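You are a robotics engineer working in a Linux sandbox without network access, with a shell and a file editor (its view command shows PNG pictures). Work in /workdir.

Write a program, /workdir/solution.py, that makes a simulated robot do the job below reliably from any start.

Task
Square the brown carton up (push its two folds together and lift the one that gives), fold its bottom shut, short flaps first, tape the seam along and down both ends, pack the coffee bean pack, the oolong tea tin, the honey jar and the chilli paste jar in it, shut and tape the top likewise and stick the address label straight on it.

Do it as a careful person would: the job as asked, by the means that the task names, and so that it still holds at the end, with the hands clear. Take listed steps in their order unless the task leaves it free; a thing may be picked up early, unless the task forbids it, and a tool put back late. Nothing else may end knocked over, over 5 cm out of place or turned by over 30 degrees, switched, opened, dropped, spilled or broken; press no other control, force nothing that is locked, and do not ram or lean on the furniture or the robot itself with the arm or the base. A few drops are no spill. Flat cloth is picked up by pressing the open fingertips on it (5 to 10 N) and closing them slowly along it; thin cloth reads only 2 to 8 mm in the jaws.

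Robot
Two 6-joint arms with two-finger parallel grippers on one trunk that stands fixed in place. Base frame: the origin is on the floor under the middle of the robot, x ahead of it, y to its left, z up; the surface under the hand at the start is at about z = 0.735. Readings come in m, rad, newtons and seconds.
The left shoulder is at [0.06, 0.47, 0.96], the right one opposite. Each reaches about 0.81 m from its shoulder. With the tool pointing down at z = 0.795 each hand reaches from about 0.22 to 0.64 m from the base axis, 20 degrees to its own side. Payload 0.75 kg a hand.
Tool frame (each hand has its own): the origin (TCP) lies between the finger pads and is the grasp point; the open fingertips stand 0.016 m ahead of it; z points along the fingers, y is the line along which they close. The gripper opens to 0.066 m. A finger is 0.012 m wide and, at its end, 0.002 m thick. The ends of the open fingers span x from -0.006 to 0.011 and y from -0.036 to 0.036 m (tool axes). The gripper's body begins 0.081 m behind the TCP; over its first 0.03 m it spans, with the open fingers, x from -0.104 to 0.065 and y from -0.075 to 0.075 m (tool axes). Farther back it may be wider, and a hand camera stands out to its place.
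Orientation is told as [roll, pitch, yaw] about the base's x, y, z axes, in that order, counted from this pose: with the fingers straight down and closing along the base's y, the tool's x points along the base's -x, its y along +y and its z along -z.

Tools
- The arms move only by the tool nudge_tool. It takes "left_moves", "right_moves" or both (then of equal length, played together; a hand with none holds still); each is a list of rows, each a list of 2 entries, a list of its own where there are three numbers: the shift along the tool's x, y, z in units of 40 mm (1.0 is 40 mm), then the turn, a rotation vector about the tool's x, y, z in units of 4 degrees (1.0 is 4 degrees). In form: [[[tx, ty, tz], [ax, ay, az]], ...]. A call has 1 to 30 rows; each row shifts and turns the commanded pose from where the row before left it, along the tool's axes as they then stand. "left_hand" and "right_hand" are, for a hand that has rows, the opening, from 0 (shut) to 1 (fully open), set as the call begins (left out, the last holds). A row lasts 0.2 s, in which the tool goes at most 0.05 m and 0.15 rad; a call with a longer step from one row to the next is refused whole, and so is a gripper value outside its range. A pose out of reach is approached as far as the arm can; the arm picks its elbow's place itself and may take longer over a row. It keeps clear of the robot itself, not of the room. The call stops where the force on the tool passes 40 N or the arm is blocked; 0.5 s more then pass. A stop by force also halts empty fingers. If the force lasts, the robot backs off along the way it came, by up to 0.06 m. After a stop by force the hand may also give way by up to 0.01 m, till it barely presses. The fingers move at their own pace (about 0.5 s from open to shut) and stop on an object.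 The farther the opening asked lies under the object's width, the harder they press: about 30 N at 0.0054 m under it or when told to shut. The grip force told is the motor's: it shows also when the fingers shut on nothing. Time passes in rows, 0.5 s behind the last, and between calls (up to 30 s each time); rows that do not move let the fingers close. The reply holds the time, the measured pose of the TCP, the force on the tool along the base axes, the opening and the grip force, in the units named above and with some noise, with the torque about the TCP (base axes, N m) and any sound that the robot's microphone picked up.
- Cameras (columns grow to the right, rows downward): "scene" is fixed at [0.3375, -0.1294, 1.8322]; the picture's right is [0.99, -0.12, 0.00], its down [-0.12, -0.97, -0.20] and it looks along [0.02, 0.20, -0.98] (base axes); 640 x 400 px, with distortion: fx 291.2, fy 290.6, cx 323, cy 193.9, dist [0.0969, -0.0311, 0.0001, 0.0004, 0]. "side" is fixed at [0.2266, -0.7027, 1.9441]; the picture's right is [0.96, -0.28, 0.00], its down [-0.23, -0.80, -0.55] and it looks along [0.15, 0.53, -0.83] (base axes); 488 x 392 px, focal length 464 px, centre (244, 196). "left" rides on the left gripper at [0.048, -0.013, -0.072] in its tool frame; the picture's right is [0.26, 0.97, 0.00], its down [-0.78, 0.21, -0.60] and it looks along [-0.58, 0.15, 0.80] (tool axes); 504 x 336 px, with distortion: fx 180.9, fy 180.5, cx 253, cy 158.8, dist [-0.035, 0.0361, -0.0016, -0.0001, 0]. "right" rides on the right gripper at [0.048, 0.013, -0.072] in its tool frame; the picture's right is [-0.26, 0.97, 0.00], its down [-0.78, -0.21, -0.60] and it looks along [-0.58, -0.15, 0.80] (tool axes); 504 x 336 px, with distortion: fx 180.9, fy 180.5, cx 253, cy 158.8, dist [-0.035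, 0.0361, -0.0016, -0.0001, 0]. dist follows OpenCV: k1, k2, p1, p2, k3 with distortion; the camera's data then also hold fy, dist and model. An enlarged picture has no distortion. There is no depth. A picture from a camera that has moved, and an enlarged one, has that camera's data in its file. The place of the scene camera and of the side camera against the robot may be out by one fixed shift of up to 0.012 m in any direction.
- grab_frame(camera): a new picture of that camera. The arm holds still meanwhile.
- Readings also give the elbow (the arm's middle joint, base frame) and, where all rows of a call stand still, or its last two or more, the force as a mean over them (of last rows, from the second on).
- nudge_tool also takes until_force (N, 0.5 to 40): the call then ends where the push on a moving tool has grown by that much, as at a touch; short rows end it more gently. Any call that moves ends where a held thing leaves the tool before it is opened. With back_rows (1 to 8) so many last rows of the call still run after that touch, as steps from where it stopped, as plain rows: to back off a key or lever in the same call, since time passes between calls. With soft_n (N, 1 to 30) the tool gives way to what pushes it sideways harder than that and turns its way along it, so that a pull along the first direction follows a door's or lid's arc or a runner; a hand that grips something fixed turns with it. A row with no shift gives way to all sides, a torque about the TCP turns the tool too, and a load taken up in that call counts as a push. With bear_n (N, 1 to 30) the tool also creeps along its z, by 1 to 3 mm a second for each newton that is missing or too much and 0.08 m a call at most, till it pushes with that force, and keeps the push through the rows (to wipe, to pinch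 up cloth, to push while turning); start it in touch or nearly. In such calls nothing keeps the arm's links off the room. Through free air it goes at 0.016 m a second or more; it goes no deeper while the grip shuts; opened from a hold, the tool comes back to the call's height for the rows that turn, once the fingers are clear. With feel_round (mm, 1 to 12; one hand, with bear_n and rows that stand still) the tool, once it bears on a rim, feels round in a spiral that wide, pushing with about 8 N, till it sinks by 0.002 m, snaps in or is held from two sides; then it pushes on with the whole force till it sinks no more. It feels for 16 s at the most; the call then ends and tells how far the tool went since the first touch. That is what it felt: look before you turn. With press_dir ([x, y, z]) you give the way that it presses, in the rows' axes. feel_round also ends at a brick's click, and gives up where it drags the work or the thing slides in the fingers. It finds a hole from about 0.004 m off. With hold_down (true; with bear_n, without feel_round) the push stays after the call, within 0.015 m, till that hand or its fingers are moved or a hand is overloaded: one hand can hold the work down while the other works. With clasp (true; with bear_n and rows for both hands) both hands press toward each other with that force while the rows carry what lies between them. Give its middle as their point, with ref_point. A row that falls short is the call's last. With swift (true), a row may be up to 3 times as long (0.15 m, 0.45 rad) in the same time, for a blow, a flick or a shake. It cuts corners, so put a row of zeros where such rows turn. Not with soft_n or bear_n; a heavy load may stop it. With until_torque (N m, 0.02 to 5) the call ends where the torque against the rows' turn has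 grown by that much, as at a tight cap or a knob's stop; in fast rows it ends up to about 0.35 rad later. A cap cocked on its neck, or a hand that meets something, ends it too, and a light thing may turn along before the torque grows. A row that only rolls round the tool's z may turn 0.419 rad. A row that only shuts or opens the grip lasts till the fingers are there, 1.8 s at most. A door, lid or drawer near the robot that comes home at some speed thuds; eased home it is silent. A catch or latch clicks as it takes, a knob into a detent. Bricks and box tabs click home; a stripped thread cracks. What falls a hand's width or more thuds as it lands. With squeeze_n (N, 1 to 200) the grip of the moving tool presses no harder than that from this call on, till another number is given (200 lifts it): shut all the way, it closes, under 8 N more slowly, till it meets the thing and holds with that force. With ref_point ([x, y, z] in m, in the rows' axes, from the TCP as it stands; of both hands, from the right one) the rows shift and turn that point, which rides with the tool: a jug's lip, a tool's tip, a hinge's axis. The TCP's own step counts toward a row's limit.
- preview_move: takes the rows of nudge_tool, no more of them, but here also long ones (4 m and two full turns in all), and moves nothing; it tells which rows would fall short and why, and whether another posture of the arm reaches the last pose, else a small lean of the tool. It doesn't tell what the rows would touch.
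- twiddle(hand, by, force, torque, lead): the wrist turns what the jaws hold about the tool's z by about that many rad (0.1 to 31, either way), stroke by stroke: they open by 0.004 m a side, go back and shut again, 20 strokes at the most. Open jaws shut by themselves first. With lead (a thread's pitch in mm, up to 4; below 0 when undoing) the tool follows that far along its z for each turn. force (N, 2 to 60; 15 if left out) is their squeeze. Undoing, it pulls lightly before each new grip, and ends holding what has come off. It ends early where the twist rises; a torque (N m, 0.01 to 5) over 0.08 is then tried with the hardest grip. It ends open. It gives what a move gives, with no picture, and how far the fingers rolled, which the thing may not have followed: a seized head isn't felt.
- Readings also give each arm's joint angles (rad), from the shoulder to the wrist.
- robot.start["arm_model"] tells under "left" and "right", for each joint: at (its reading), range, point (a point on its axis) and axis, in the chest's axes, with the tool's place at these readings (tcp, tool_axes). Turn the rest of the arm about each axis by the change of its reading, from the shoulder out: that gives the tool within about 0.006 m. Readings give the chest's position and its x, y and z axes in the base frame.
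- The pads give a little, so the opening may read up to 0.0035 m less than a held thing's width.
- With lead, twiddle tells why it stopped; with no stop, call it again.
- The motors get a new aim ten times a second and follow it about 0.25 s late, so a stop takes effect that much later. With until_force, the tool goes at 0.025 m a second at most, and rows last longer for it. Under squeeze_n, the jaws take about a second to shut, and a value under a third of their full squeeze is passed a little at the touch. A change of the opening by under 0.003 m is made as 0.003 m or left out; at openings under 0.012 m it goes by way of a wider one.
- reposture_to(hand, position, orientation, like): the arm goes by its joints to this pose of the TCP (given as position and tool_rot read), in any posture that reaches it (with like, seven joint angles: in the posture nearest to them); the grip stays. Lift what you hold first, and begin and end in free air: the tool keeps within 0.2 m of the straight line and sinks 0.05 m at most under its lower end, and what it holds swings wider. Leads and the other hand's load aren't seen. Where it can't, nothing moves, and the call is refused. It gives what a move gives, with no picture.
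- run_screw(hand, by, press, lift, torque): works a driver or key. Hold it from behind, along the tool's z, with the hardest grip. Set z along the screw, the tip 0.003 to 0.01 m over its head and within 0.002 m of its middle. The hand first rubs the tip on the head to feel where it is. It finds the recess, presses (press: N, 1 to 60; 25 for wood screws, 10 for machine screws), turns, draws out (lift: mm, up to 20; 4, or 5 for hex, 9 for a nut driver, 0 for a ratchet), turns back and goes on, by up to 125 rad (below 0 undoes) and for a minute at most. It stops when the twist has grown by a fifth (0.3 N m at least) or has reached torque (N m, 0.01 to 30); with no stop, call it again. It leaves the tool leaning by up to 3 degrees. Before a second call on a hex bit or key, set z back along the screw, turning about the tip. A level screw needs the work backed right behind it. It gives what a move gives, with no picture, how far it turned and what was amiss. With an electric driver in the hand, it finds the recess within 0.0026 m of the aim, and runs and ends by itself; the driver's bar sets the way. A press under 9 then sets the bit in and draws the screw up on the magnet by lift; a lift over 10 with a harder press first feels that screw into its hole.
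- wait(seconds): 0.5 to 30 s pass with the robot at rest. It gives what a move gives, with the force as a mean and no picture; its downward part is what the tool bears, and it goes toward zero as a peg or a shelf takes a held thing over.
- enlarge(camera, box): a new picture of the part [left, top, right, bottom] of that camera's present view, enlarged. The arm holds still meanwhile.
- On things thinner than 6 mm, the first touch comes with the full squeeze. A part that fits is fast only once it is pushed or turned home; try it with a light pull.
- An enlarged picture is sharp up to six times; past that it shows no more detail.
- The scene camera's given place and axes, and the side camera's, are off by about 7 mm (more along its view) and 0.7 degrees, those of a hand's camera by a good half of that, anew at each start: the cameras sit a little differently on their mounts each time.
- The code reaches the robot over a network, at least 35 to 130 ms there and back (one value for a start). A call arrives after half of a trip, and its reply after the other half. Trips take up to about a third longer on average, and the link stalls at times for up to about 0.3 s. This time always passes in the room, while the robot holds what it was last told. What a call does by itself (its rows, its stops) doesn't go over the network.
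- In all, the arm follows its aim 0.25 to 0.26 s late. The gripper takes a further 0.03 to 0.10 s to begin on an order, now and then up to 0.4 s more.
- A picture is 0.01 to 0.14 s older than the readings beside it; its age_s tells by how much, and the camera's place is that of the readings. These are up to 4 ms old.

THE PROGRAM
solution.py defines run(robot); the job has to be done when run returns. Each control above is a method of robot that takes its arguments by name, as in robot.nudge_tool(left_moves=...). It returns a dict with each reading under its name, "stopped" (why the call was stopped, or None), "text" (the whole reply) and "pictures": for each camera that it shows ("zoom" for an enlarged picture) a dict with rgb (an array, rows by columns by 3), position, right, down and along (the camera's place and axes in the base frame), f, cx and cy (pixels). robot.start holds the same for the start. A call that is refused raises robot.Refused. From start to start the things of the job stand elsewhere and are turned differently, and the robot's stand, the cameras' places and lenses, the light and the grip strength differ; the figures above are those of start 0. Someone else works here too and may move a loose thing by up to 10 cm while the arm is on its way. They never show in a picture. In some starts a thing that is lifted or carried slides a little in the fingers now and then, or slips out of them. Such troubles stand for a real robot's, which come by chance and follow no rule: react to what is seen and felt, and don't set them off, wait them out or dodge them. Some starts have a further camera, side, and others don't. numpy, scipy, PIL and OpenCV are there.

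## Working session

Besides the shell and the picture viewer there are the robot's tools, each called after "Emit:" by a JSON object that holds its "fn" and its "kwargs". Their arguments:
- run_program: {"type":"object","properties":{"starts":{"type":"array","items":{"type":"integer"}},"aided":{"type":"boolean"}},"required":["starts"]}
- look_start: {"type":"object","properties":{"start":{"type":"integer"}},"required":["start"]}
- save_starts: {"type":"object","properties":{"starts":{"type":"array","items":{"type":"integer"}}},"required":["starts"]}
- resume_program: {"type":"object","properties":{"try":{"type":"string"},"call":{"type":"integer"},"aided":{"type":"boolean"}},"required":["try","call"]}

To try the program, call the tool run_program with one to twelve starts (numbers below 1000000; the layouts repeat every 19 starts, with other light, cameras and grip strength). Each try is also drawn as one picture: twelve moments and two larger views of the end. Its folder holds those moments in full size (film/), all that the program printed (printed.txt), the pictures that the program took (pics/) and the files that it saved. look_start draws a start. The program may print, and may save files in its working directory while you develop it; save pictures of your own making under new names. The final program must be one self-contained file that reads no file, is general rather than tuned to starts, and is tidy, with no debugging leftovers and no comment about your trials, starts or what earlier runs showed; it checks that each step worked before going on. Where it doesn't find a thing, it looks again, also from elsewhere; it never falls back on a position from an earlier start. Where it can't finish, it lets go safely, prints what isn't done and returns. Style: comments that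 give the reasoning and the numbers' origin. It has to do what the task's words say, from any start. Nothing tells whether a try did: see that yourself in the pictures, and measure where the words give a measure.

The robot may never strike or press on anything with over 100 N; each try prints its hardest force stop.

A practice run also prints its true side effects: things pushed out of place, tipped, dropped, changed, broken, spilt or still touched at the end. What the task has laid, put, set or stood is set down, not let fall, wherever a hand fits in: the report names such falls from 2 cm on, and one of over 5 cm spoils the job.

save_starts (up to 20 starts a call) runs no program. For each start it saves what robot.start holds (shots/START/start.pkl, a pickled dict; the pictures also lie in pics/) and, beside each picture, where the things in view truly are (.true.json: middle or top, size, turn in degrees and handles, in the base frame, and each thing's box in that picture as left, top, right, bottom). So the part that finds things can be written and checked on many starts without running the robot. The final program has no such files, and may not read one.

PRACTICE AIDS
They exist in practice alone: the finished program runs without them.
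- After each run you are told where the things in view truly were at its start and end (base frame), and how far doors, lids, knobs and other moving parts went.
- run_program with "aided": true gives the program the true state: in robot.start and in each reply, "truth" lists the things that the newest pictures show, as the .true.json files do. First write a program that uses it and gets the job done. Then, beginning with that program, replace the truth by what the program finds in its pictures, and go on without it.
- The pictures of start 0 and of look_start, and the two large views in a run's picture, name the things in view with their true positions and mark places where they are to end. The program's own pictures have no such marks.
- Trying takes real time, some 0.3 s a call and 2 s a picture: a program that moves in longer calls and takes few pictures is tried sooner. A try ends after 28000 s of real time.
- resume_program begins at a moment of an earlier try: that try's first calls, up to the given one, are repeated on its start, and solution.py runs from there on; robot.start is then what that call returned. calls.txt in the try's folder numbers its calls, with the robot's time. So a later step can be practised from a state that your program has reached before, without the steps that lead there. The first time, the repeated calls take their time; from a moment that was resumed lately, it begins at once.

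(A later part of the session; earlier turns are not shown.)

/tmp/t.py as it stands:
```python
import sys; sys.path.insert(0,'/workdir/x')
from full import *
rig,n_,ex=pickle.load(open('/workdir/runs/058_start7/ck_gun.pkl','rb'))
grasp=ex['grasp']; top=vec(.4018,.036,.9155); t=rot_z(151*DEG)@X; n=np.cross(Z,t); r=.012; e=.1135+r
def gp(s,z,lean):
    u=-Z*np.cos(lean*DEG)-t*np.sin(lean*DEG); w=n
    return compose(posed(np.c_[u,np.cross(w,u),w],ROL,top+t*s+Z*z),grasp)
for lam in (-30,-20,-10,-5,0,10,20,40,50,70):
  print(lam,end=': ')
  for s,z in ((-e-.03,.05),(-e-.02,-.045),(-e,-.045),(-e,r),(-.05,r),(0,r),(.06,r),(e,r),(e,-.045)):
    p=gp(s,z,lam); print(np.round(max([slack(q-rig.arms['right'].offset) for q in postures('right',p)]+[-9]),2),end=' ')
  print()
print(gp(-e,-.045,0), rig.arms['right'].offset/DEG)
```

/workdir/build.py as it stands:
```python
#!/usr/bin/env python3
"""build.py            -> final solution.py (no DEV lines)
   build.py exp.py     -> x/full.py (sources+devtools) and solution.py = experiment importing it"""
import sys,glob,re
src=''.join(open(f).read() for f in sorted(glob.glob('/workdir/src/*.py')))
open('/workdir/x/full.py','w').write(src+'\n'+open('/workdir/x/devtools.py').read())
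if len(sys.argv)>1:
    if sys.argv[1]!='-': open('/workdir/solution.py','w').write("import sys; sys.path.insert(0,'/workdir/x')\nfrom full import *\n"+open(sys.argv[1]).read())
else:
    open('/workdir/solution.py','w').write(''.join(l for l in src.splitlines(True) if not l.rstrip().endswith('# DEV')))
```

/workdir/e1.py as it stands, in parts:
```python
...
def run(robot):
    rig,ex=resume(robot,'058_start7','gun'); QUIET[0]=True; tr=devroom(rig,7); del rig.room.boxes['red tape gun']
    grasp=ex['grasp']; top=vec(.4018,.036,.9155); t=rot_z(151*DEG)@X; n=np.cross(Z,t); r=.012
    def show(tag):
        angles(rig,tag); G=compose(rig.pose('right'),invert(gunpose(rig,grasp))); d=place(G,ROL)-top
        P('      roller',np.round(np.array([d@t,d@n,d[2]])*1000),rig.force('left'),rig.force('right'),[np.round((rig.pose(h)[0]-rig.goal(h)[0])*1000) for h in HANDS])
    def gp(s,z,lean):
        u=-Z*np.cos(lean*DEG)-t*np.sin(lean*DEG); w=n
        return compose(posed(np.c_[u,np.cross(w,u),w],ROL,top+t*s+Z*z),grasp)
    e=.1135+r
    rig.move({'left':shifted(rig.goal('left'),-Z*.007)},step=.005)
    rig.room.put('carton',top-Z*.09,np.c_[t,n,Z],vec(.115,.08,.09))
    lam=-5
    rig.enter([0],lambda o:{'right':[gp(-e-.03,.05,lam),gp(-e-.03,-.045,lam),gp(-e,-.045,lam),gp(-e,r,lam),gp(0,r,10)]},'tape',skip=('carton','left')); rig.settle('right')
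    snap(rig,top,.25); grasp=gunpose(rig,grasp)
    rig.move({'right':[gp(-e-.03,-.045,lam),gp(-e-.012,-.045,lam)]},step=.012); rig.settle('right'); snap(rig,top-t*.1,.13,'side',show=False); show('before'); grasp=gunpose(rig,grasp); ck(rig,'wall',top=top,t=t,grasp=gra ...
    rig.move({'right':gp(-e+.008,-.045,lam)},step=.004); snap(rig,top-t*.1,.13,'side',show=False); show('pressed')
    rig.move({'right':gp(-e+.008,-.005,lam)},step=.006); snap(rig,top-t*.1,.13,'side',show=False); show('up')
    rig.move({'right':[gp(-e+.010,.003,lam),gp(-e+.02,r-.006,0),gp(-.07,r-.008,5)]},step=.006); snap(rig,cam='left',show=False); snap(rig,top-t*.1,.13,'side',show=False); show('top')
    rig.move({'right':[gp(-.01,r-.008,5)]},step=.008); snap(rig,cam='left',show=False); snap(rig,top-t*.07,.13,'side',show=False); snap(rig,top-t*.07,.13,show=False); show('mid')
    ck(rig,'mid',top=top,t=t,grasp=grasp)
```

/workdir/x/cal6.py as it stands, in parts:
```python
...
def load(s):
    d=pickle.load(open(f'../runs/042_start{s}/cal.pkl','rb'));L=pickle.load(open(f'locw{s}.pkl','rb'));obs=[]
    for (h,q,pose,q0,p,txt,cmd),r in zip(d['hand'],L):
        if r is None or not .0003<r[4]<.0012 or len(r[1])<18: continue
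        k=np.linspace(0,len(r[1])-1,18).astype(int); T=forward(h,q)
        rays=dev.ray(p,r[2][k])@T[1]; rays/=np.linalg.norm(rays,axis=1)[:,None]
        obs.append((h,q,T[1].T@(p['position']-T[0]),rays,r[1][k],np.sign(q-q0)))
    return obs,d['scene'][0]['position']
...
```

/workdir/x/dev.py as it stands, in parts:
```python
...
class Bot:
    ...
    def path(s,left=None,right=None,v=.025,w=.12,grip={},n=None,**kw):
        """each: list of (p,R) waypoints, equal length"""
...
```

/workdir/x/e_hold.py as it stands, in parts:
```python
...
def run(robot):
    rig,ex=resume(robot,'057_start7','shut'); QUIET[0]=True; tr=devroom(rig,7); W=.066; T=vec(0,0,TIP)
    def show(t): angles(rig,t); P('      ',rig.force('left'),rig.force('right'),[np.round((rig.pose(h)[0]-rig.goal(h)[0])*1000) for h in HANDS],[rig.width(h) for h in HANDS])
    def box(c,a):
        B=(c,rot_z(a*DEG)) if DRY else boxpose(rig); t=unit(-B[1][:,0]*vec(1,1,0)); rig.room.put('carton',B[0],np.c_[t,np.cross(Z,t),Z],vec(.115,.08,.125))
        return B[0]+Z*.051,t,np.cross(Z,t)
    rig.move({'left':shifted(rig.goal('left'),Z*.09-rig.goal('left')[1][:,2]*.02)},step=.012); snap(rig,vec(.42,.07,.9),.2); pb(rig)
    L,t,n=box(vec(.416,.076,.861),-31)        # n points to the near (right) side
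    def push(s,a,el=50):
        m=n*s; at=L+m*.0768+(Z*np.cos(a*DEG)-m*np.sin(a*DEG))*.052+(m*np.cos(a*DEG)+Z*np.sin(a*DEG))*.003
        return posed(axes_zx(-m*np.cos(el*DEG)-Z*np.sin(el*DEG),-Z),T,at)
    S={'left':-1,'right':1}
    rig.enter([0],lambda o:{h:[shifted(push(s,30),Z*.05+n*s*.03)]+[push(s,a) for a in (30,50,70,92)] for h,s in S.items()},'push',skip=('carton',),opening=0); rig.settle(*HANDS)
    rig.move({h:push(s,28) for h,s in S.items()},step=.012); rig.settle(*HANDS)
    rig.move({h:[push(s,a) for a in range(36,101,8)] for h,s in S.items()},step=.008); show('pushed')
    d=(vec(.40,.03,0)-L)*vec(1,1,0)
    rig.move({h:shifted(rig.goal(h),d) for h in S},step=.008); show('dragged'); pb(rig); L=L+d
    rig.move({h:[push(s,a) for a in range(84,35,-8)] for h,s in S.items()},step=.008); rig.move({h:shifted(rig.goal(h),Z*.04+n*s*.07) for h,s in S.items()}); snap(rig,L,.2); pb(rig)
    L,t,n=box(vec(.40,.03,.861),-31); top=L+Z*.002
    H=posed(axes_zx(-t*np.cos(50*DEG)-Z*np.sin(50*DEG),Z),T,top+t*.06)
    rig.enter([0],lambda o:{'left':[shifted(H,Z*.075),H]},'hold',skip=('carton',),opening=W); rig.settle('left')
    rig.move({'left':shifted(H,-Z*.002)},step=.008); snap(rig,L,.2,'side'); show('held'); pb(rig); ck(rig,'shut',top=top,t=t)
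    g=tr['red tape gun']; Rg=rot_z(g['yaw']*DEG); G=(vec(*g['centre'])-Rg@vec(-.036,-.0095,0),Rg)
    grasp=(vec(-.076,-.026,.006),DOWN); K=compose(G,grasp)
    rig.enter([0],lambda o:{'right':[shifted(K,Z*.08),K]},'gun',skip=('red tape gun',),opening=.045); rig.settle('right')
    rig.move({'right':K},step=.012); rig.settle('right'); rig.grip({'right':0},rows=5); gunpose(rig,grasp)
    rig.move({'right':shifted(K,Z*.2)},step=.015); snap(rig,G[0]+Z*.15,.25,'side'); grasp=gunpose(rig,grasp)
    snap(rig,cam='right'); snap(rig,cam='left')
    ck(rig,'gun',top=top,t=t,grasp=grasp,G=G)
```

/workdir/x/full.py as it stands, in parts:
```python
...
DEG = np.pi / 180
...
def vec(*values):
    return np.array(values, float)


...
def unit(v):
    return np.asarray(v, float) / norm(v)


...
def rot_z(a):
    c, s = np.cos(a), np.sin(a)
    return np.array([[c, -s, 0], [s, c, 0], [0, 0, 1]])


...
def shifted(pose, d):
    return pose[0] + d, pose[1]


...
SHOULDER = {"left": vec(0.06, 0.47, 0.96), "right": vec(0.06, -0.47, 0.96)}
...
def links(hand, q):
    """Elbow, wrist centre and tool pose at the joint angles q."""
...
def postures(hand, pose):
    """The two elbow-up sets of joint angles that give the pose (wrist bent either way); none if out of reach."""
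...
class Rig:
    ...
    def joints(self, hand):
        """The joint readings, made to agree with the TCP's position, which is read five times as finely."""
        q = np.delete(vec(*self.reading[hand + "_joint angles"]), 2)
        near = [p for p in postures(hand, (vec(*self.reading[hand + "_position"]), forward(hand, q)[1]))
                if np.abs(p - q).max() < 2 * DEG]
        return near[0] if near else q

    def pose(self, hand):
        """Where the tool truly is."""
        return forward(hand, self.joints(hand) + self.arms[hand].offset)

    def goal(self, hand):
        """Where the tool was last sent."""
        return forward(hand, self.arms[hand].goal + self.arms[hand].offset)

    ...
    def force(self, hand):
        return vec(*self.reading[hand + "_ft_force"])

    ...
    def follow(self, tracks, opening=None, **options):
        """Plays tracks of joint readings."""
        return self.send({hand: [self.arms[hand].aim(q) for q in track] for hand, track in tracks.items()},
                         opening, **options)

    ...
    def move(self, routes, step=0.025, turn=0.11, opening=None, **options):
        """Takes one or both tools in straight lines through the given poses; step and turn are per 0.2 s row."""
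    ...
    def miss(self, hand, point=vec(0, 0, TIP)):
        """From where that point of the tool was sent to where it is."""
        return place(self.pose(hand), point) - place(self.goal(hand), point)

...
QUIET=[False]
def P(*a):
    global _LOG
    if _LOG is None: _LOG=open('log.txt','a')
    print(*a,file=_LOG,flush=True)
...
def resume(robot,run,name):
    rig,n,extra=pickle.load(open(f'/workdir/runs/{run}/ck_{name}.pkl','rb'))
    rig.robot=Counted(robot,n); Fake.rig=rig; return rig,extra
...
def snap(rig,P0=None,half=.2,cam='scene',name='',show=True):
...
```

```bash
cd /workdir && cat >> /tmp/t.py <<'EOF'
for lam in (-20,-5,10,30,50):
  print(lam)
  for s,z in ((-e,-.045),(-.05,r),(.06,r),(e,-.045)):
    p=gp(s,z,lam); print('   ',[np.round(q-rig.arms['right'].offset,2) for q in postures('right',p)])
EOF
python3 /tmp/t.py | tail -25
```

```text
-20
    [array([0.47, 0.7 , 0.88, 0.73, 1.04, 2.49]), array([ 0.47,  0.7 ,  0.88, -2.41, -0.91, -0.65])]
    [array([0.6 , 0.52, 1.01, 0.64, 0.99, 2.65]), array([ 0.6 ,  0.52,  1.01, -2.5 , -0.86, -0.5 ])]
    [array([0.81, 0.35, 1.27, 0.54, 0.79, 2.8 ]), array([ 0.81,  0.35,  1.27, -2.61, -0.66, -0.35])]
    [array([0.95, 0.34, 1.49, 0.55, 0.54, 2.8 ]), array([ 0.95,  0.34,  1.49, -2.59, -0.41, -0.34])]
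-5
    [array([0.6 , 0.52, 1.12, 0.53, 0.81, 2.46]), array([ 0.6 ,  0.52,  1.12, -2.61, -0.68, -0.68])]
    [array([0.74, 0.39, 1.13, 0.34, 0.84, 2.72]), array([ 0.74,  0.39,  1.13, -2.8 , -0.71, -0.42])]
    [array([0.98, 0.3 , 1.28, 0.09, 0.73, 3.05]), array([ 0.98,  0.3 ,  1.28, -3.05, -0.6 , -0.09])]
    [array([ 1.12,  0.31,  1.45, -0.12,  0.53, -2.98]), array([ 1.12,  0.31,  1.45,  3.02, -0.4 ,  0.17])]
10
    [array([0.75, 0.4 , 1.31, 0.18, 0.58, 2.62]), array([ 0.75,  0.4 ,  1.31, -2.96, -0.45, -0.53])]
    [array([ 0.91,  0.31,  1.24, -0.08,  0.71,  2.93]), array([ 0.91,  0.31,  1.24,  3.06, -0.58, -0.21])]
    [array([ 1.16,  0.3 ,  1.27, -0.4 ,  0.75, -2.95]), array([ 1.16,  0.3 ,  1.27,  2.74, -0.62,  0.19])]
    [array([ 1.3 ,  0.35,  1.39, -0.66,  0.67, -2.61]), array([ 1.3 ,  0.35,  1.39,  2.48, -0.54,  0.53])]
30
    [array([ 0.97,  0.34,  1.49, -0.8 ,  0.45, -2.92]), array([ 0.97,  0.34,  1.49,  2.34, -0.32,  0.22])]
    [array([ 1.14,  0.3 ,  1.36, -0.79,  0.69, -2.9 ]), array([ 1.14,  0.3 ,  1.36,  2.35, -0.56,  0.24])]
    [array([ 1.38,  0.37,  1.25, -0.93,  0.89, -2.69]), array([ 1.38,  0.37,  1.25,  2.21, -0.76,  0.45])]
    [array([ 1.51,  0.48,  1.27, -1.08,  0.92, -2.45]), array([ 1.51,  0.48,  1.27,  2.06, -0.79,  0.69])]
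50
    [array([ 1.17,  0.4 ,  1.61, -1.62,  0.66, -2.3 ]), array([ 1.17,  0.4 ,  1.61,  1.52, -0.53,  0.84])]
    [array([ 1.33,  0.38,  1.44, -1.36,  0.84, -2.56]), array([ 1.33,  0.38,  1.44,  1.78, -0.71,  0.58])]
    [array([ 1.55,  0.52,  1.22, -1.3 ,  1.07, -2.59]), array([ 1.55,  0.52,  1.22,  1.84, -0.94,  0.55])]
    [array([ 1.66,  0.69,  1.11, -1.34,  1.15, -2.48]), array([ 1.66,  0.69,  1.11,  1.8 , -1.02,  0.66])]
```

```bash
cd /workdir && sed -i 's/lam=-5/lam=-12/; s/gp(0,r,10)/gp(0,r,-10)/; s/gp(-e-.03,.05,lam),gp/gp(-e-.02,.02,lam),gp/; s/r-.006,0)/r-.006,-10)/; s/r-.008,5)/r-.008,-10)/g' e1.py && ./build.py e1.py && ./dry 7 && grep -E "CHOICE" /tmp/dry/log.txt
```

```text
dry ok, rows 63
   CHOICE tape 0.84 0
```

Emit:
{"fn": "resume_program", "kwargs": {"try": "058_start7", "call": 165, "aided": true}}

```text
start 7: the program crashed; ended at 252 s after 13 calls; force stops 0; side effects: pc carton back bottom is still touched; pc carton front bottom is still touched; pc gun is still touched; picture: runs/059_start7/film.png
truly, at the start (base frame, m): brown carton middle [0.361, 0.13, 0.737], turned -91.0 degrees; coffee bean pack middle [0.369, 0.528, 0.779], turned -28.0 degrees; brown carton inside top [0.316, 0.131, 0.813], turned -91.0 degrees; oolong tea tin middle [0.449, 0.486, 0.776], turned -28.0 degrees; honey jar middle [0.327, 0.449, 0.771], turned -28.0 degrees; chilli paste jar middle [0.406, 0.406, 0.765], turned -28.0 degrees; address label middle [0.394, -0.356, 0.81], turned -90.0 degrees; label feeder middle [0.42, -0.356, 0.772], turned -90.0 degrees; red tape gun middle [0.419, -0.195, 0.764], turned 4.0 degrees; flat produce tray middle [0.388, 0.467, 0.742], turned -28.0 degrees; brown carton left bottom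 flap middle [0.276, 0.166, 0.743], turned to 0.0 degrees (shut 90.0, open 0.0); brown carton left wall middle [0.361, 0.165, 0.743], turned to 2.0 degrees (shut 90.0, open 0.0); brown carton front bottom flap middle [0.272, 0.131, 0.737], turned to 0.0 degrees (shut 90.0, open 0.0)
truly, at the end (base frame, m): brown carton middle [0.352, -0.032, 0.861], turned -29.0 degrees; coffee bean pack middle [0.369, 0.528, 0.779], turned -28.0 degrees; brown carton inside top [0.389, 0.035, 0.906], turned -29.0 degrees; oolong tea tin middle [0.449, 0.486, 0.776], turned -28.0 degrees; honey jar middle [0.327, 0.449, 0.771], turned -28.0 degrees; chilli paste jar middle [0.406, 0.406, 0.765], turned -28.0 degrees; address label middle [0.394, -0.356, 0.81], turned -90.0 degrees; brown carton left bottom flap middle [0.327, 0.068, 0.908], turned to 89.6 degrees (shut 90.0, open 0.0); brown carton front bottom flap middle [0.37, 0.001, 0.915], turned to 85.5 degrees (shut 90.0, open 0.0); red tape gun middle [0.581, -0.073, 0.975], turned 163.0 degrees; brown carton left wall middle [0.294, 0.088, 0.861], turned to 87.5 degrees (shut 90.0, open 0.0); brown carton back bottom flap middle [0.413, 0.066, 0.914], turned to 87.7 degrees (shut 90.0, open 0.0); brown carton back wall middle [0.432, 0.099, 0.861], turned to 92.5 degrees (shut 90.0, open 0.0); brown carton right bottom flap middle [0.457, -0.001, 0.908], turned to 89.6 degrees (shut 90.0, open 0.0); brown carton left top flap middle [0.294, 0.088, 0.776], turned to -0.1 degrees (shut 90.0, open 0.0); brown carton front top flap middle [0.354, -0.029, 0.773], turned to 5.6 degrees (shut 90.0, open 0.0)
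truly, parts that move: brown carton left bottom flap turns from 90 (shut) to 0 (open) degrees: 0 at the start, 0 to 90 on the way, 89.6 at the end; brown carton left wall turns from 90 (shut) to 0 (open) degrees: 2 at the start, 2 to 89.9 on the way, 87.5 at the end; brown carton front bottom flap turns from 90 (shut) to 0 (open) degrees: 0 at the start, 0 to 90.3 on the way, 85.5 at the end; brown carton back bottom flap turns from 90 (shut) to 0 (open) degrees: 35.2 at the start, 35.1 to 90.3 on the way, 87.7 at the end; brown carton right bottom flap turns from 90 (shut) to 0 (open) degrees: 85.3 at the start, 85.3 to 90 on the way, 89.6 at the end; brown carton back wall turns from 90 (shut) to 0 (open) degrees: 90.1 at the start, 90.1 to 92.6 on the way, 92.5 at the end; brown carton left top flap turns from 90 (shut) to 0 (open) degrees: -0 at the start, -0.1 to -0 on the way, -0.1 at the end; brown carton front top flap turns from 90 (shut) to 0 (open) degrees: 1 at the start, 0.8 to 18.7 on the way, 5.6 at the end
Traceback (most recent call last):
  File "solution.py", line 21, in run
    rig.move({'right':gp(-e+.008,-.045,lam)},step=.004); snap(rig,top-t*.1,.13,'side',show=False); show('pressed')
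    ~~~~~~~~^^^^^^^^^^^^^^^^^^^^^^^^^^^^^^^^^^^^^^^^^^^
  File "/workdir/x/full.py", line 355, in move
    return self.follow(tracks, opening, **options)
           ~~~~~~~~~~~^^^^^^^^^^^^^^^^^^^^^^^^^^^^
  File "/workdir/x/full.py", line 326, in follow
    return self.send({hand: [self.arms[hand].aim(q) for q in track] for hand, track in tracks.items()},
           ~~~~~~~~~^^^^^^^^^^^^^^^^^^^^^^^^^^^^^^^^^^^^^^^^^^^^^^^^^^^^^^^^^^^^^^^^^^^^^^^^^^^^^^^^^^^
  File "/workdir/x/full.py", line 316, in send
    self.reading = self.robot.nudge_tool(**call)
                   ~~~~~~~~~~~~~~~~~~~~~^^^^^^^^
  File "/workdir/x/full.py", line 527, in g
    s.n+=1; r=f(**kw); s._t(r); return r
              ~^^^^^^
Refused: row 1 steps farther than a row can; nothing moved
```

```bash
cd /workdir && ./L 3 460
```

```text
/workdir/runs/059_start7
   CHOICE tape 0.84 0
   ANG s00_ bbf=89 bw=92 fbf=87 ftf=6 lbf=90 ltf=-0 lw=88 rbf=90 [([0.3628, -0.0303, 0.861], -28.4, 90), ([0.5983, -0.0758, 1.061], 142.6, 91)]
   GUN phi 40.0 at [-0.0835 -0.026   0.004 ] wobble [ 5.8 -5.2] res [-1.  1.  1. -1.  1. -0.] tilt 91
#176 t=252.3 r [ 0.585 -0.07   1.048] e[  1   1 -22] r[-1.1  1.8  0.1] F[ 2.9  0.7 -3. ] w0.0218 27.8 q[0.49 0.76 0.77 0.66 1.14 2.39]
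   !! ['stops so far: 1', 'stopped in row 2 (right hand): the arm was blocked; the commanded pose is now the measured one']
   ANG before bbf=88 bw=92 fbf=86 ftf=6 lbf=90 ltf=-0 lw=88 rbf=90 [([0.3628, -0.0303, 0.861], -28.4, 90), ([0.5922, -0.0689, 0.975], 163.6, 88)]
   GUN phi 40.1 at [-0.0838 -0.026   0.0053] wobble [ 1.5 -0.6] res [-0.  0.  1. -0.  0. -1.] tilt 88
      roller [-136.    2.  -67.] [-1.9  1.3  6. ] [ 2.9  0.7 -3. ] [array([ 3., -3., 12.]), array([0., 0., 0.])]
   GUN phi 40.1 at [-0.0838 -0.026   0.0053] wobble [ 1.5 -0.6] res [-0.  0.  1. -0.  0. -1.] tilt 88
CK wall 177
           ~~~~~~~~~~~~^^
Refused: row 1 steps farther than a row can; nothing moved
```

View /workdir/v/m.png

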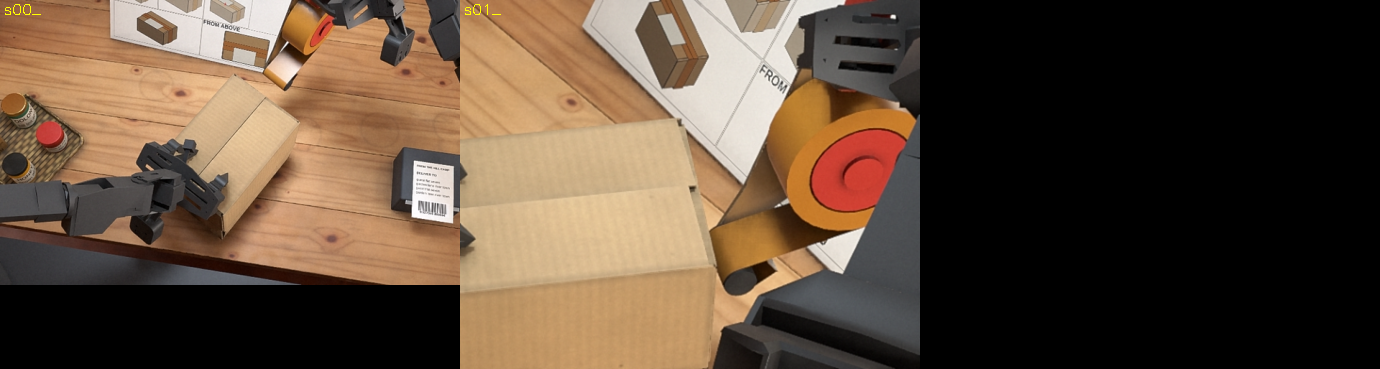

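```bash
cd /workdir && tail -14 runs/059_start7/calls.txt | cut -c1-260; python3 - <<'EOF'
import sys; sys.path.insert(0,'/workdir/x')
from full import *
for r,c in (('058_start7','gun'),('059_start7','wall')):
    rig,n_,ex=pickle.load(open(f'/workdir/runs/{r}/ck_{c}.pkl','rb'))
    a=rig.arms['right']; print(a.trim.T/DEG, a.goal, rig.joints('right'), a.way); print(rig.reading['text'][:900])
EOF
```

```text
164 237.3 s grab_frame
165 237.4 s grab_frame
166 238.3 s nudge_tool
167 243.1 s nudge_tool
168 244.1 s nudge_tool
169 245.1 s nudge_tool
170 246.0 s nudge_tool
171 247.0 s nudge_tool
172 247.0 s enlarge
173 249.2 s nudge_tool
174 250.2 s nudge_tool
175 251.2 s nudge_tool
176 252.3 s nudge_tool
177 252.4 s enlarge
[[-0.0575 -0.2926 -0.2176 -0.1767 -0.0351  0.2938]
 [ 0.0257  0.0083 -0.0127  0.1232  0.0674  0.0957]] [ 0.6743  0.239   1.5665 -0.0589  1.409   0.5523] [ 0.6716  0.2477  1.5775 -0.059   1.4008  0.5496] [-1. -1. -1.  1.  1. -1.]
time: 237.2
left_position: [0.3391, 0.0705, 0.9318]
left_tool_rot: [0.013, 0.695, 2.665]
left_ft_force: [-0.7, -0.7, 10.2]
left_ft_torque: [-0.04, -0.07, 0.04]
left_width: 0.0655
left_finger_force: 0.1
left_joint angles: [1.114, 0.209, 0.0, 1.908, -0.766, 0.564, -1.946]
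left_elbow: [0.113, 0.3621, 1.2409]
right_position: [0.3845, -0.2269, 0.9617]
right_tool_rot: [-0.094, 0.04, 0.133]
right_ft_force: [0.9, -0.1, -6.5]
right_ft_torque: [-0.08, 0.09, 0.04]
right_width: 0.0218
right_finger_force: 28.3
right_joint angles: [0.672, 0.248, 0.0, 1.578, -0.059, 1.4, 0.55]
right_elbow: [0.1631, -0.3881, 1.236]
right joints allow a turn about the tool's z of: [2.443, -3.491]
chest position: [-0.0, -0.0001, 0.96]
chest axes: [[1.0, 0.0, 0.0001], [0.0, 1.0, 0.0001], [-0.0001, -0.0001, 1.0]]
[[-0.0378 -3.454  -0.9941  0.5728 -0.1264  0.1617]
 [ 0.0258  0.0526  0.0015  0.0942  0.0958  0.0834]] [0.4912 0.7567 0.7684 0.6608 1.142  2.3896] [0.4912 0.7567 0.7684 0.6608 1.142  2.3896] [0. 0. 0. 0. 0. 0.]
time: 252.3
left_position: [0.3398, 0.0701, 0.9272]
left_tool_rot: [0.016, 0.7, 2.667]
left_ft_force: [-1.9, 1.3, 6.0]
left_ft_torque: [-0.12, 0.05, -0.01]
left_width: 0.0655
left_finger_force: 0.1
left_joint angles: [1.114, 0.218, 0.0, 1.915, -0.794, 0.546, -1.916]
left_elbow: [0.114, 0.3591, 1.24]
right_position: [0.5707, -0.0702, 1.011]
right_tool_rot: [-0.274, 0.759, -2.145]
right_ft_force: [2.9, 0.7, -3.0]
right_ft_torque: [-0.11, 0.11, 0.08]
right_width: 0.0218
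right_finger_force: 27.8
right_joint angles: [0.492, 0.759, 0.0, 0.768, 0.661, 1.14, 2.389]
right_elbow: [0.2799, -0.352, 1.1371]
right joints allow a turn about the tool's z of: [0.524, -5.411]
chest position: [-0.0001, 0.0, 0.96]
chest axes: [[1.0, 0.0, 0.0001], [0.0, 1.0, 0.0], [-0.0001, 0.0, 1.0]]
stops so far: 1
stopped in row 2 (right hand): the arm was blocked; the commanded pose is now the measured one
```

```bash
cd /workdir && cp e1.py x/e_tape1.py && cat > e1.py <<'EOF'
import full
def run(robot):
    rig,ex=resume(robot,'059_start7','wall'); t=ex['t']; a=rig.arms['right']; a.trim[:,0]=0
    p=rig.pose('right')
    def st(): P('      cmd-read',np.round((min(postures('right',a.command),key=lambda q:np.abs(q-a.goal).sum())-rig.joints('right'))/DEG,2),rig.reading['right_ft_torque'])
    for d in (Z*.01,Z*.02,Z*.04,Z*.06,Z*.09,Z*.09-X*.03,Z*.09-X*.06,Z*.12-X*.1,Z*.09-X*.06,Z*.09-X*.03,Z*.09,Z*.06,Z*.03,Z*.0):
        rig.move({'right':shifted(p,d)},step=.012); st()
    snap(rig,p[0],.25,'side')
EOF
./build.py e1.py && ./dry 7
```

```text
  File "/workdir/x/full.py", line 354, in move
    raise Trouble(f"the {hand} arm cannot reach along the way it needs")
full.Trouble: the right arm cannot reach along the way it needs
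TRACK FAIL right 1 2 [ 0.5852 -0.0689  1.0863] z [ 0.1866  0.7489 -0.6358] q [0.4912 0.8744 0.3411 0.5838 1.3834 2.5985] from [0.4912 0.8235 0.4744 0.5984 1.3178 2.5465]
```

Emit:
{"fn": "resume_program", "kwargs": {"try": "059_start7", "call": 177, "aided": true}}

```text
start 7: the program crashed; ended at 255 s after 3 calls; force stops 0; side effects: pc carton back bottom is still touched; pc carton front bottom is still touched; pc gun is still touched; picture: runs/060_start7/film.png
truly, at the start (base frame, m): brown carton middle [0.361, 0.13, 0.737], turned -91.0 degrees; coffee bean pack middle [0.369, 0.528, 0.779], turned -28.0 degrees; brown carton inside top [0.316, 0.131, 0.813], turned -91.0 degrees; oolong tea tin middle [0.449, 0.486, 0.776], turned -28.0 degrees; honey jar middle [0.327, 0.449, 0.771], turned -28.0 degrees; chilli paste jar middle [0.406, 0.406, 0.765], turned -28.0 degrees; address label middle [0.394, -0.356, 0.81], turned -90.0 degrees; label feeder middle [0.42, -0.356, 0.772], turned -90.0 degrees; red tape gun middle [0.419, -0.195, 0.764], turned 4.0 degrees; flat produce tray middle [0.388, 0.467, 0.742], turned -28.0 degrees; brown carton left bottom flap middle [0.276, 0.166, 0.743], turned to 0.0 degrees (shut 90.0, open 0.0); brown carton left wall middle [0.361, 0.165, 0.743], turned to 2.0 degrees (shut 90.0, open 0.0); brown carton front bottom flap middle [0.272, 0.131, 0.737], turned to 0.0 degrees (shut 90.0, open 0.0)
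truly, at the end (base frame, m): brown carton middle [0.352, -0.032, 0.861], turned -29.0 degrees; coffee bean pack middle [0.369, 0.528, 0.779], turned -28.0 degrees; brown carton inside top [0.389, 0.035, 0.906], turned -29.0 degrees; oolong tea tin middle [0.449, 0.486, 0.776], turned -28.0 degrees; honey jar middle [0.327, 0.449, 0.771], turned -28.0 degrees; chilli paste jar middle [0.406, 0.406, 0.765], turned -28.0 degrees; address label middle [0.394, -0.356, 0.81], turned -90.0 degrees; brown carton left bottom flap middle [0.327, 0.067, 0.908], turned to 89.5 degrees (shut 90.0, open 0.0); brown carton front bottom flap middle [0.37, 0.001, 0.916], turned to 84.1 degrees (shut 90.0, open 0.0); red tape gun middle [0.581, -0.075, 1.017], turned 162.0 degrees; brown carton left wall middle [0.294, 0.087, 0.861], turned to 87.5 degrees (shut 90.0, open 0.0); brown carton back bottom flap middle [0.413, 0.065, 0.914], turned to 86.6 degrees (shut 90.0, open 0.0); brown carton back wall middle [0.432, 0.099, 0.861], turned to 92.5 degrees (shut 90.0, open 0.0); brown carton right bottom flap middle [0.457, -0.001, 0.908], turned to 89.6 degrees (shut 90.0, open 0.0); brown carton left top flap middle [0.294, 0.088, 0.776], turned to -0.1 degrees (shut 90.0, open 0.0); brown carton front top flap middle [0.354, -0.029, 0.773], turned to 5.8 degrees (shut 90.0, open 0.0)
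truly, parts that move: brown carton left bottom flap turns from 90 (shut) to 0 (open) degrees: 0 at the start, 0 to 89.6 on the way, 89.5 at the end; brown carton left wall turns from 90 (shut) to 0 (open) degrees: 2 at the start, 2 to 87.6 on the way, 87.5 at the end; brown carton front bottom flap turns from 90 (shut) to 0 (open) degrees: 0 at the start, 0 to 87.5 on the way, 84.1 at the end; brown carton back bottom flap turns from 90 (shut) to 0 (open) degrees: 82.4 at the start, 82.4 to 89.3 on the way, 86.6 at the end; brown carton back wall turns from 90 (shut) to 0 (open) degrees: 92.4 at the start, 92.4 to 92.5 on the way, 92.5 at the end; brown carton right bottom flap turns from 90 (shut) to 0 (open) degrees: 89.5 at the start, 89.5 to 89.7 on the way, 89.6 at the end; brown carton left top flap turns from 90 (shut) to 0 (open) degrees: -0.1 at the start, -0.1 to -0.1 on the way, -0.1 at the end; brown carton front top flap turns from 90 (shut) to 0 (open) degrees: 5.5 at the start, 5.5 to 5.8 on the way, 5.8 at the end
Traceback (most recent call last):
  File "solution.py", line 9, in run
    rig.move({'right':shifted(p,d)},step=.012); st()
    ~~~~~~~~^^^^^^^^^^^^^^^^^^^^^^^^^^^^^^^^^^
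  File "/workdir/x/full.py", line 354, in move
    raise Trouble(f"the {hand} arm cannot reach along the way it needs")
full.Trouble: the right arm cannot reach along the way it needs
```

```bash
cd /workdir && ./L 1 600
```

```text
/workdir/runs/060_start7
#178 t=253.1 r [ 0.585 -0.069  1.036] e[ 1  0 -3] r[-0.1  0.2 -0.5] F[-5.  -2.5 -6.3] w0.0218 27.5 q[0.49 0.76 0.73 0.64 1.16 2.42]
   !! ['stops so far: 1']
      cmd-read [-0.    0.01 -0.85 -0.01  0.71 -0.1 ] [0.07, -0.02, -0.05]
#179 t=253.9 r [ 0.585 -0.069  1.046] e[ 1  0 -1] r[ 0.   0.  -0.2] F[-6.7 -2.9 -5.2] w0.0218 28.3 q[0.49 0.77 0.68 0.63 1.2  2.45]
   !! ['stops so far: 1']
      cmd-read [-0.02  0.07 -0.66 -0.15  0.49  0.05] [0.03, -0.03, -0.01]
#180 t=254.8 r [ 0.585 -0.069  1.066] e[1 0 2] r[ 0.1 -0.3 -0.3] F[-3.1 -2.1 -5.1] w0.0218 28.0 q[0.49 0.8  0.55 0.61 1.27 2.51]
   !! ['stops so far: 1']
      cmd-read [-0.03  0.12 -0.25  0.01  0.42 -0.08] [0.07, -0.04, -0.03]
    ~~~~~~~~^^^^^^^^^^^^^^^^^^^^^^^^^^^^^^^^^^
  File "/workdir/x/full.py", line 354, in move
    raise Trouble(f"the {hand} arm cannot reach along the way it needs")
full.Trouble: the right arm cannot reach along the way it needs
```

```bash
cd /workdir && cat > e1.py <<'EOF'
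import full
def run(robot):
    rig,ex=resume(robot,'059_start7','wall'); a=rig.arms['right']; a.trim[:,0]=0; QUIET[0]=True
    p=rig.pose('right'); r=unit((p[0]-SHOULDER['right'])*vec(1,1,0)); side=np.cross(r,Z)
    def st(tag):
        q=rig.joints('right'); e,w,(tcp,_)=links('right',q); d=lambda v:round(float((v-SHOULDER['right'])@rot_z(q[0])[:,0]),3)
        P(tag,'cmd-read',np.round((min(postures('right',a.command),key=lambda k:np.abs(k-a.goal).sum())-q)/DEG,2),'q',np.round(q[1:3]/DEG,1),d(e),d(w),d(tcp),np.round(rig.miss('right')*1000),rig.force('right'))
    for k,d in enumerate((.02,.04,.06,.08,.10,.12,.14,.16,.2)):
        rig.move({'right':shifted(p,-r*d+Z*(.03+d*.3)+side*d*.3)},step=.012); st(f'in {d}')
    for k,d in enumerate((.14,.10,.08,.06,.04,.02)):
        rig.move({'right':shifted(p,-r*d+Z*(.03+d*.3)+side*d*.3)},step=.012); st(f'out {d}')
        g=a.goal.copy(); rig.follow({'right':[g-vec(0,j*DEG,0,0,0,0) for j in (1,2,3)]}); st('   lift'); 
EOF
./build.py e1.py && ./dry 7
```

```text
dry ok, rows 68
```

Emit:
{"fn": "resume_program", "kwargs": {"try": "059_start7", "call": 177, "aided": true}}

```text
start 7: the program ran to its end; ended at 278 s after 21 calls; force stops 0; side effects: pc carton back bottom is still touched; pc carton front bottom is still touched; pc gun is still touched; picture: runs/061_start7/film.png
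truly, at the start (base frame, m): brown carton middle [0.361, 0.13, 0.737], turned -91.0 degrees; coffee bean pack middle [0.369, 0.528, 0.779], turned -28.0 degrees; brown carton inside top [0.316, 0.131, 0.813], turned -91.0 degrees; oolong tea tin middle [0.449, 0.486, 0.776], turned -28.0 degrees; honey jar middle [0.327, 0.449, 0.771], turned -28.0 degrees; chilli paste jar middle [0.406, 0.406, 0.765], turned -28.0 degrees; address label middle [0.394, -0.356, 0.81], turned -90.0 degrees; label feeder middle [0.42, -0.356, 0.772], turned -90.0 degrees; red tape gun middle [0.419, -0.195, 0.764], turned 4.0 degrees; flat produce tray middle [0.388, 0.467, 0.742], turned -28.0 degrees; brown carton left bottom flap middle [0.276, 0.166, 0.743], turned to 0.0 degrees (shut 90.0, open 0.0); brown carton left wall middle [0.361, 0.165, 0.743], turned to 2.0 degrees (shut 90.0, open 0.0); brown carton front bottom flap middle [0.272, 0.131, 0.737], turned to 0.0 degrees (shut 90.0, open 0.0)
truly, at the end (base frame, m): brown carton middle [0.352, -0.033, 0.861], turned -29.0 degrees; coffee bean pack middle [0.369, 0.528, 0.779], turned -28.0 degrees; brown carton inside top [0.389, 0.034, 0.906], turned -29.0 degrees; oolong tea tin middle [0.449, 0.486, 0.776], turned -28.0 degrees; honey jar middle [0.327, 0.449, 0.771], turned -28.0 degrees; chilli paste jar middle [0.406, 0.406, 0.765], turned -28.0 degrees; address label middle [0.394, -0.356, 0.81], turned -90.0 degrees; brown carton left bottom flap middle [0.327, 0.067, 0.908], turned to 89.4 degrees (shut 90.0, open 0.0); brown carton front bottom flap middle [0.37, 0.0, 0.919], turned to 79.1 degrees (shut 90.0, open 0.0); red tape gun middle [0.565, -0.093, 1.048], turned 152.0 degrees; brown carton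 back bottom flap middle [0.414, 0.065, 0.917], turned to 82.8 degrees (shut 90.0, open 0.0); brown carton left wall middle [0.294, 0.087, 0.861], turned to 87.4 degrees (shut 90.0, open 0.0); brown carton back wall middle [0.432, 0.098, 0.861], turned to 92.6 degrees (shut 90.0, open 0.0); brown carton right bottom flap middle [0.457, -0.002, 0.908], turned to 89.5 degrees (shut 90.0, open 0.0); brown carton left top flap middle [0.294, 0.087, 0.776], turned to -0.1 degrees (shut 90.0, open 0.0); brown carton front top flap middle [0.354, -0.029, 0.773], turned to 6.2 degrees (shut 90.0, open 0.0)
truly, parts that move: brown carton left bottom flap turns from 90 (shut) to 0 (open) degrees: 0 at the start, 0 to 89.6 on the way, 89.4 at the end; brown carton left wall turns from 90 (shut) to 0 (open) degrees: 2 at the start, 2 to 87.5 on the way, 87.4 at the end; brown carton front bottom flap turns from 90 (shut) to 0 (open) degrees: 0 at the start, 0 to 85.7 on the way, 79.1 at the end; brown carton back bottom flap turns from 90 (shut) to 0 (open) degrees: 87.8 at the start, 82.8 to 87.8 on the way, 82.8 at the end; brown carton back wall turns from 90 (shut) to 0 (open) degrees: 92.5 at the start, 92.5 to 92.6 on the way, 92.6 at the end; brown carton right bottom flap turns from 90 (shut) to 0 (open) degrees: 89.6 at the start, 89.5 to 89.6 on the way, 89.5 at the end; brown carton left top flap turns from 90 (shut) to 0 (open) degrees: -0.1 at the start, -0.1 to -0.1 on the way, -0.1 at the end; brown carton front top flap turns from 90 (shut) to 0 (open) degrees: 5.6 at the start, 5.6 to 6.2 on the way, 6.2 at the end
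```

```bash
cd /workdir && G='cmd-read|stopped' ./L 1 600
```

```text
/workdir/runs/061_start7
in 0.02 cmd-read [-0.03 -2.64  0.75  0.05  0.03 -0.2 ] q [38.2 46.2] 0.233 0.531 0.619 [ 2. -1.  1.] [ 7.8  4.6 -2.7]
in 0.04 cmd-read [-0.09 -2.19  0.14  0.33 -0.14 -0.05] q [32.5 54.9] 0.212 0.512 0.598 [ 1. -1.  2.] [ 6.8  3.8 -1.6]
in 0.06 cmd-read [-0.27 -2.12  0.14  0.41  0.11 -0.25] q [27.9 61.5] 0.193 0.493 0.577 [1. 0. 2.] [ 7.2  2.8 -2.6]
in 0.08 cmd-read [-0.06 -2.15  0.46  0.23  0.17 -0.15] q [23.8 66.9] 0.176 0.476 0.558 [ 3. -1.  3.] [ 7.   3.5 -2.5]
in 0.1 cmd-read [-0.05 -1.5  -0.5  -0.07  0.78 -0.08] q [19.3 72.8] 0.156 0.456 0.533 [-1. -2.  3.] [ 4.4  1.9 -3.3]
in 0.12 cmd-read [-0.1  -1.37 -0.37  0.17  0.69 -0.13] q [15.5 77.1] 0.138 0.438 0.512 [-1. -2.  3.] [ 5.1  2.3 -4.1]
in 0.14 cmd-read [ 0.04 -1.27 -0.58  0.07  0.97  0.2 ] q [12.  81.3] 0.121 0.42 0.491 [-0. -3.  2.] [ 4.7  2.1 -3.2]
in 0.16 cmd-read [ 0.05 -1.49 -0.18 -0.16  0.46  0.13] q [ 8.9 84.4] 0.106 0.405 0.471 [-0. -1.  2.] [ 4.6  2.3 -4.8]
in 0.2 cmd-read [ 0.23 -1.14 -0.47 -0.26  0.61  0.59] q [ 2.3 90.7] 0.072 0.372 0.428 [-1. -3.  2.] [ 5.   1.  -3.2]
out 0.14 cmd-read [ 0.19  0.94 -1.06 -0.37  0.04  0.27] q [12.  80.9] 0.121 0.421 0.491 [-1. -1.  4.] [-3.7 -2.4 -5.8]
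   lift cmd-read [ 0.16 -1.31 -0.87 -0.38  0.22  0.11] q [ 9.1 80.7] 0.107 0.407 0.485 [-1. -0.  5.] [ 0.8  0.  -5.5]
out 0.1 cmd-read [ 0.32  1.19 -1.65 -0.69  0.43  0.77] q [18.9 73.2] 0.154 0.454 0.532 [-1. -2.  4.] [-4.5 -1.6 -5.7]
   lift cmd-read [ 0.25 -1.23 -1.4  -0.54  0.5   0.47] q [16.1 72.9] 0.141 0.441 0.527 [-1. -1.  4.] [ 2.1  0.8 -6.2]
out 0.08 cmd-read [ 0.18  0.84 -0.94 -0.22  0.1   0.35] q [23.2 67.5] 0.173 0.473 0.554 [-1. -1.  5.] [-5.1 -1.9 -5.8]
   lift cmd-read [ 0.11 -2.02 -0.72 -0.19  0.12  0.33] q [20.7 67.2] 0.162 0.462 0.55 [0. 0. 1.] [ 1.4  0.9 -6.7]
out 0.06 cmd-read [ 0.17  0.98 -1.16 -0.12  0.57 -0.07] q [27.3 62. ] 0.191 0.491 0.575 [-2. -1.  5.] [-5.7 -2.7 -6.7]
   lift cmd-read [ 0.15 -1.79 -1.25 -0.19  0.61 -0.13] q [24.6 62.1] 0.18 0.479 0.569 [-1. -1.  1.] [ 0.3 -0.4 -6.3]
out 0.04 cmd-read [ 0.11  0.97 -1.26 -0.13  0.65  0.08] q [31.9 55.5] 0.209 0.509 0.596 [-2. -1.  5.] [-5.7 -3.4 -5.6]
   lift cmd-read [ 0.07 -2.07 -0.71 -0.03  0.45 -0.17] q [29.5 54.9] 0.2 0.498 0.592 [-1.  0.  2.] [ 1.1 -0.1 -6.4]
out 0.02 cmd-read [ 0.22  0.69 -0.7  -0.21  0.33  0.11] q [37.5 46.8] 0.23 0.529 0.618 [-1. -1.  6.] [-6.9 -4.7 -5.5]
   lift cmd-read [ 0.14 -2.22 -0.48  0.13  0.14 -0.44] q [34.8 46.6] 0.221 0.517 0.613 [-1. -1.  2.] [-0.2 -0.3 -5.7]
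```

```bash
cd /workdir && python3 - <<'EOF'
s=open('x/e_tape1.py').read()
i=s.index("    rig.move({'right':gp(-e+.008,-.045,lam)}")
s=s[:i].replace("QUIET[0]=True;","")
s=s.replace("def run(robot):","""_lm=full.log_move
def lm(rig,hands):
    _lm(rig,hands); a=rig.arms['right']; q=rig.joints('right')
    P('      cmd-read',np.round((min(postures('right',a.command),key=lambda k:np.abs(k-a.goal).sum())-q)/DEG,2),'goal-read',np.round((a.goal-q)/DEG,2),'trim',np.round(a.trim[:3,0]/DEG,2),np.round(a.way,1))
full.log_move=lm
def run(robot):""")
open('e1.py','w').write(s)
EOF
./build.py e1.py && ./dry 7
```

```text
dry ok, rows 31
```

Emit:
{"fn": "resume_program", "kwargs": {"try": "058_start7", "call": 165, "aided": true}}

```text
start 7: the program ran to its end; ended at 251 s after 10 calls; force stops 0; side effects: pc carton back bottom is still touched; pc carton front bottom is still touched; pc gun is still touched; pc gun does not stay where it was left; picture: runs/062_start7/film.png
truly, at the start (base frame, m): brown carton middle [0.361, 0.13, 0.737], turned -91.0 degrees; coffee bean pack middle [0.369, 0.528, 0.779], turned -28.0 degrees; brown carton inside top [0.316, 0.131, 0.813], turned -91.0 degrees; oolong tea tin middle [0.449, 0.486, 0.776], turned -28.0 degrees; honey jar middle [0.327, 0.449, 0.771], turned -28.0 degrees; chilli paste jar middle [0.406, 0.406, 0.765], turned -28.0 degrees; address label middle [0.394, -0.356, 0.81], turned -90.0 degrees; label feeder middle [0.42, -0.356, 0.772], turned -90.0 degrees; red tape gun middle [0.419, -0.195, 0.764], turned 4.0 degrees; flat produce tray middle [0.388, 0.467, 0.742], turned -28.0 degrees; brown carton left bottom flap middle [0.276, 0.166, 0.743], turned to 0.0 degrees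 (shut 90.0, open 0.0); brown carton left wall middle [0.361, 0.165, 0.743], turned to 2.0 degrees (shut 90.0, open 0.0); brown carton front bottom flap middle [0.272, 0.131, 0.737], turned to 0.0 degrees (shut 90.0, open 0.0)
truly, at the end (base frame, m): brown carton middle [0.352, -0.032, 0.861], turned -29.0 degrees; coffee bean pack middle [0.369, 0.528, 0.779], turned -28.0 degrees; brown carton inside top [0.389, 0.035, 0.906], turned -29.0 degrees; oolong tea tin middle [0.449, 0.486, 0.776], turned -28.0 degrees; honey jar middle [0.327, 0.449, 0.771], turned -28.0 degrees; chilli paste jar middle [0.406, 0.406, 0.765], turned -28.0 degrees; address label middle [0.394, -0.356, 0.81], turned -90.0 degrees; brown carton left bottom flap middle [0.327, 0.068, 0.908], turned to 89.6 degrees (shut 90.0, open 0.0); brown carton front bottom flap middle [0.37, 0.001, 0.915], turned to 85.4 degrees (shut 90.0, open 0.0); red tape gun middle [0.582, -0.073, 0.975], turned 160.0 degrees; brown carton left wall middle [0.294, 0.088, 0.861], turned to 87.5 degrees (shut 90.0, open 0.0); brown carton back bottom flap middle [0.413, 0.066, 0.914], turned to 87.6 degrees (shut 90.0, open 0.0); brown carton back wall middle [0.432, 0.099, 0.861], turned to 92.5 degrees (shut 90.0, open 0.0); brown carton right bottom flap middle [0.457, -0.001, 0.908], turned to 89.6 degrees (shut 90.0, open 0.0); brown carton left top flap middle [0.294, 0.088, 0.776], turned to -0.1 degrees (shut 90.0, open 0.0); brown carton front top flap middle [0.354, -0.029, 0.773], turned to 5.6 degrees (shut 90.0, open 0.0)
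truly, parts that move: brown carton left bottom flap turns from 90 (shut) to 0 (open) degrees: 0 at the start, 0 to 89.6 on the way, 89.6 at the end; brown carton left wall turns from 90 (shut) to 0 (open) degrees: 2 at the start, 2 to 87.6 on the way, 87.5 at the end; brown carton front bottom flap turns from 90 (shut) to 0 (open) degrees: 0 at the start, 0 to 87.4 on the way, 85.4 at the end; brown carton back bottom flap turns from 90 (shut) to 0 (open) degrees: 82.4 at the start, 82.4 to 89.2 on the way, 87.6 at the end; brown carton back wall turns from 90 (shut) to 0 (open) degrees: 92.4 at the start, 92.4 to 92.5 on the way, 92.5 at the end; brown carton right bottom flap turns from 90 (shut) to 0 (open) degrees: 89.5 at the start, 89.5 to 89.7 on the way, 89.6 at the end; brown carton left top flap turns from 90 (shut) to 0 (open) degrees: -0.1 at the start, -0.1 to -0.1 on the way, -0.1 at the end; brown carton front top flap turns from 90 (shut) to 0 (open) degrees: 5.5 at the start, 5.5 to 5.6 on the way, 5.6 at the end
```

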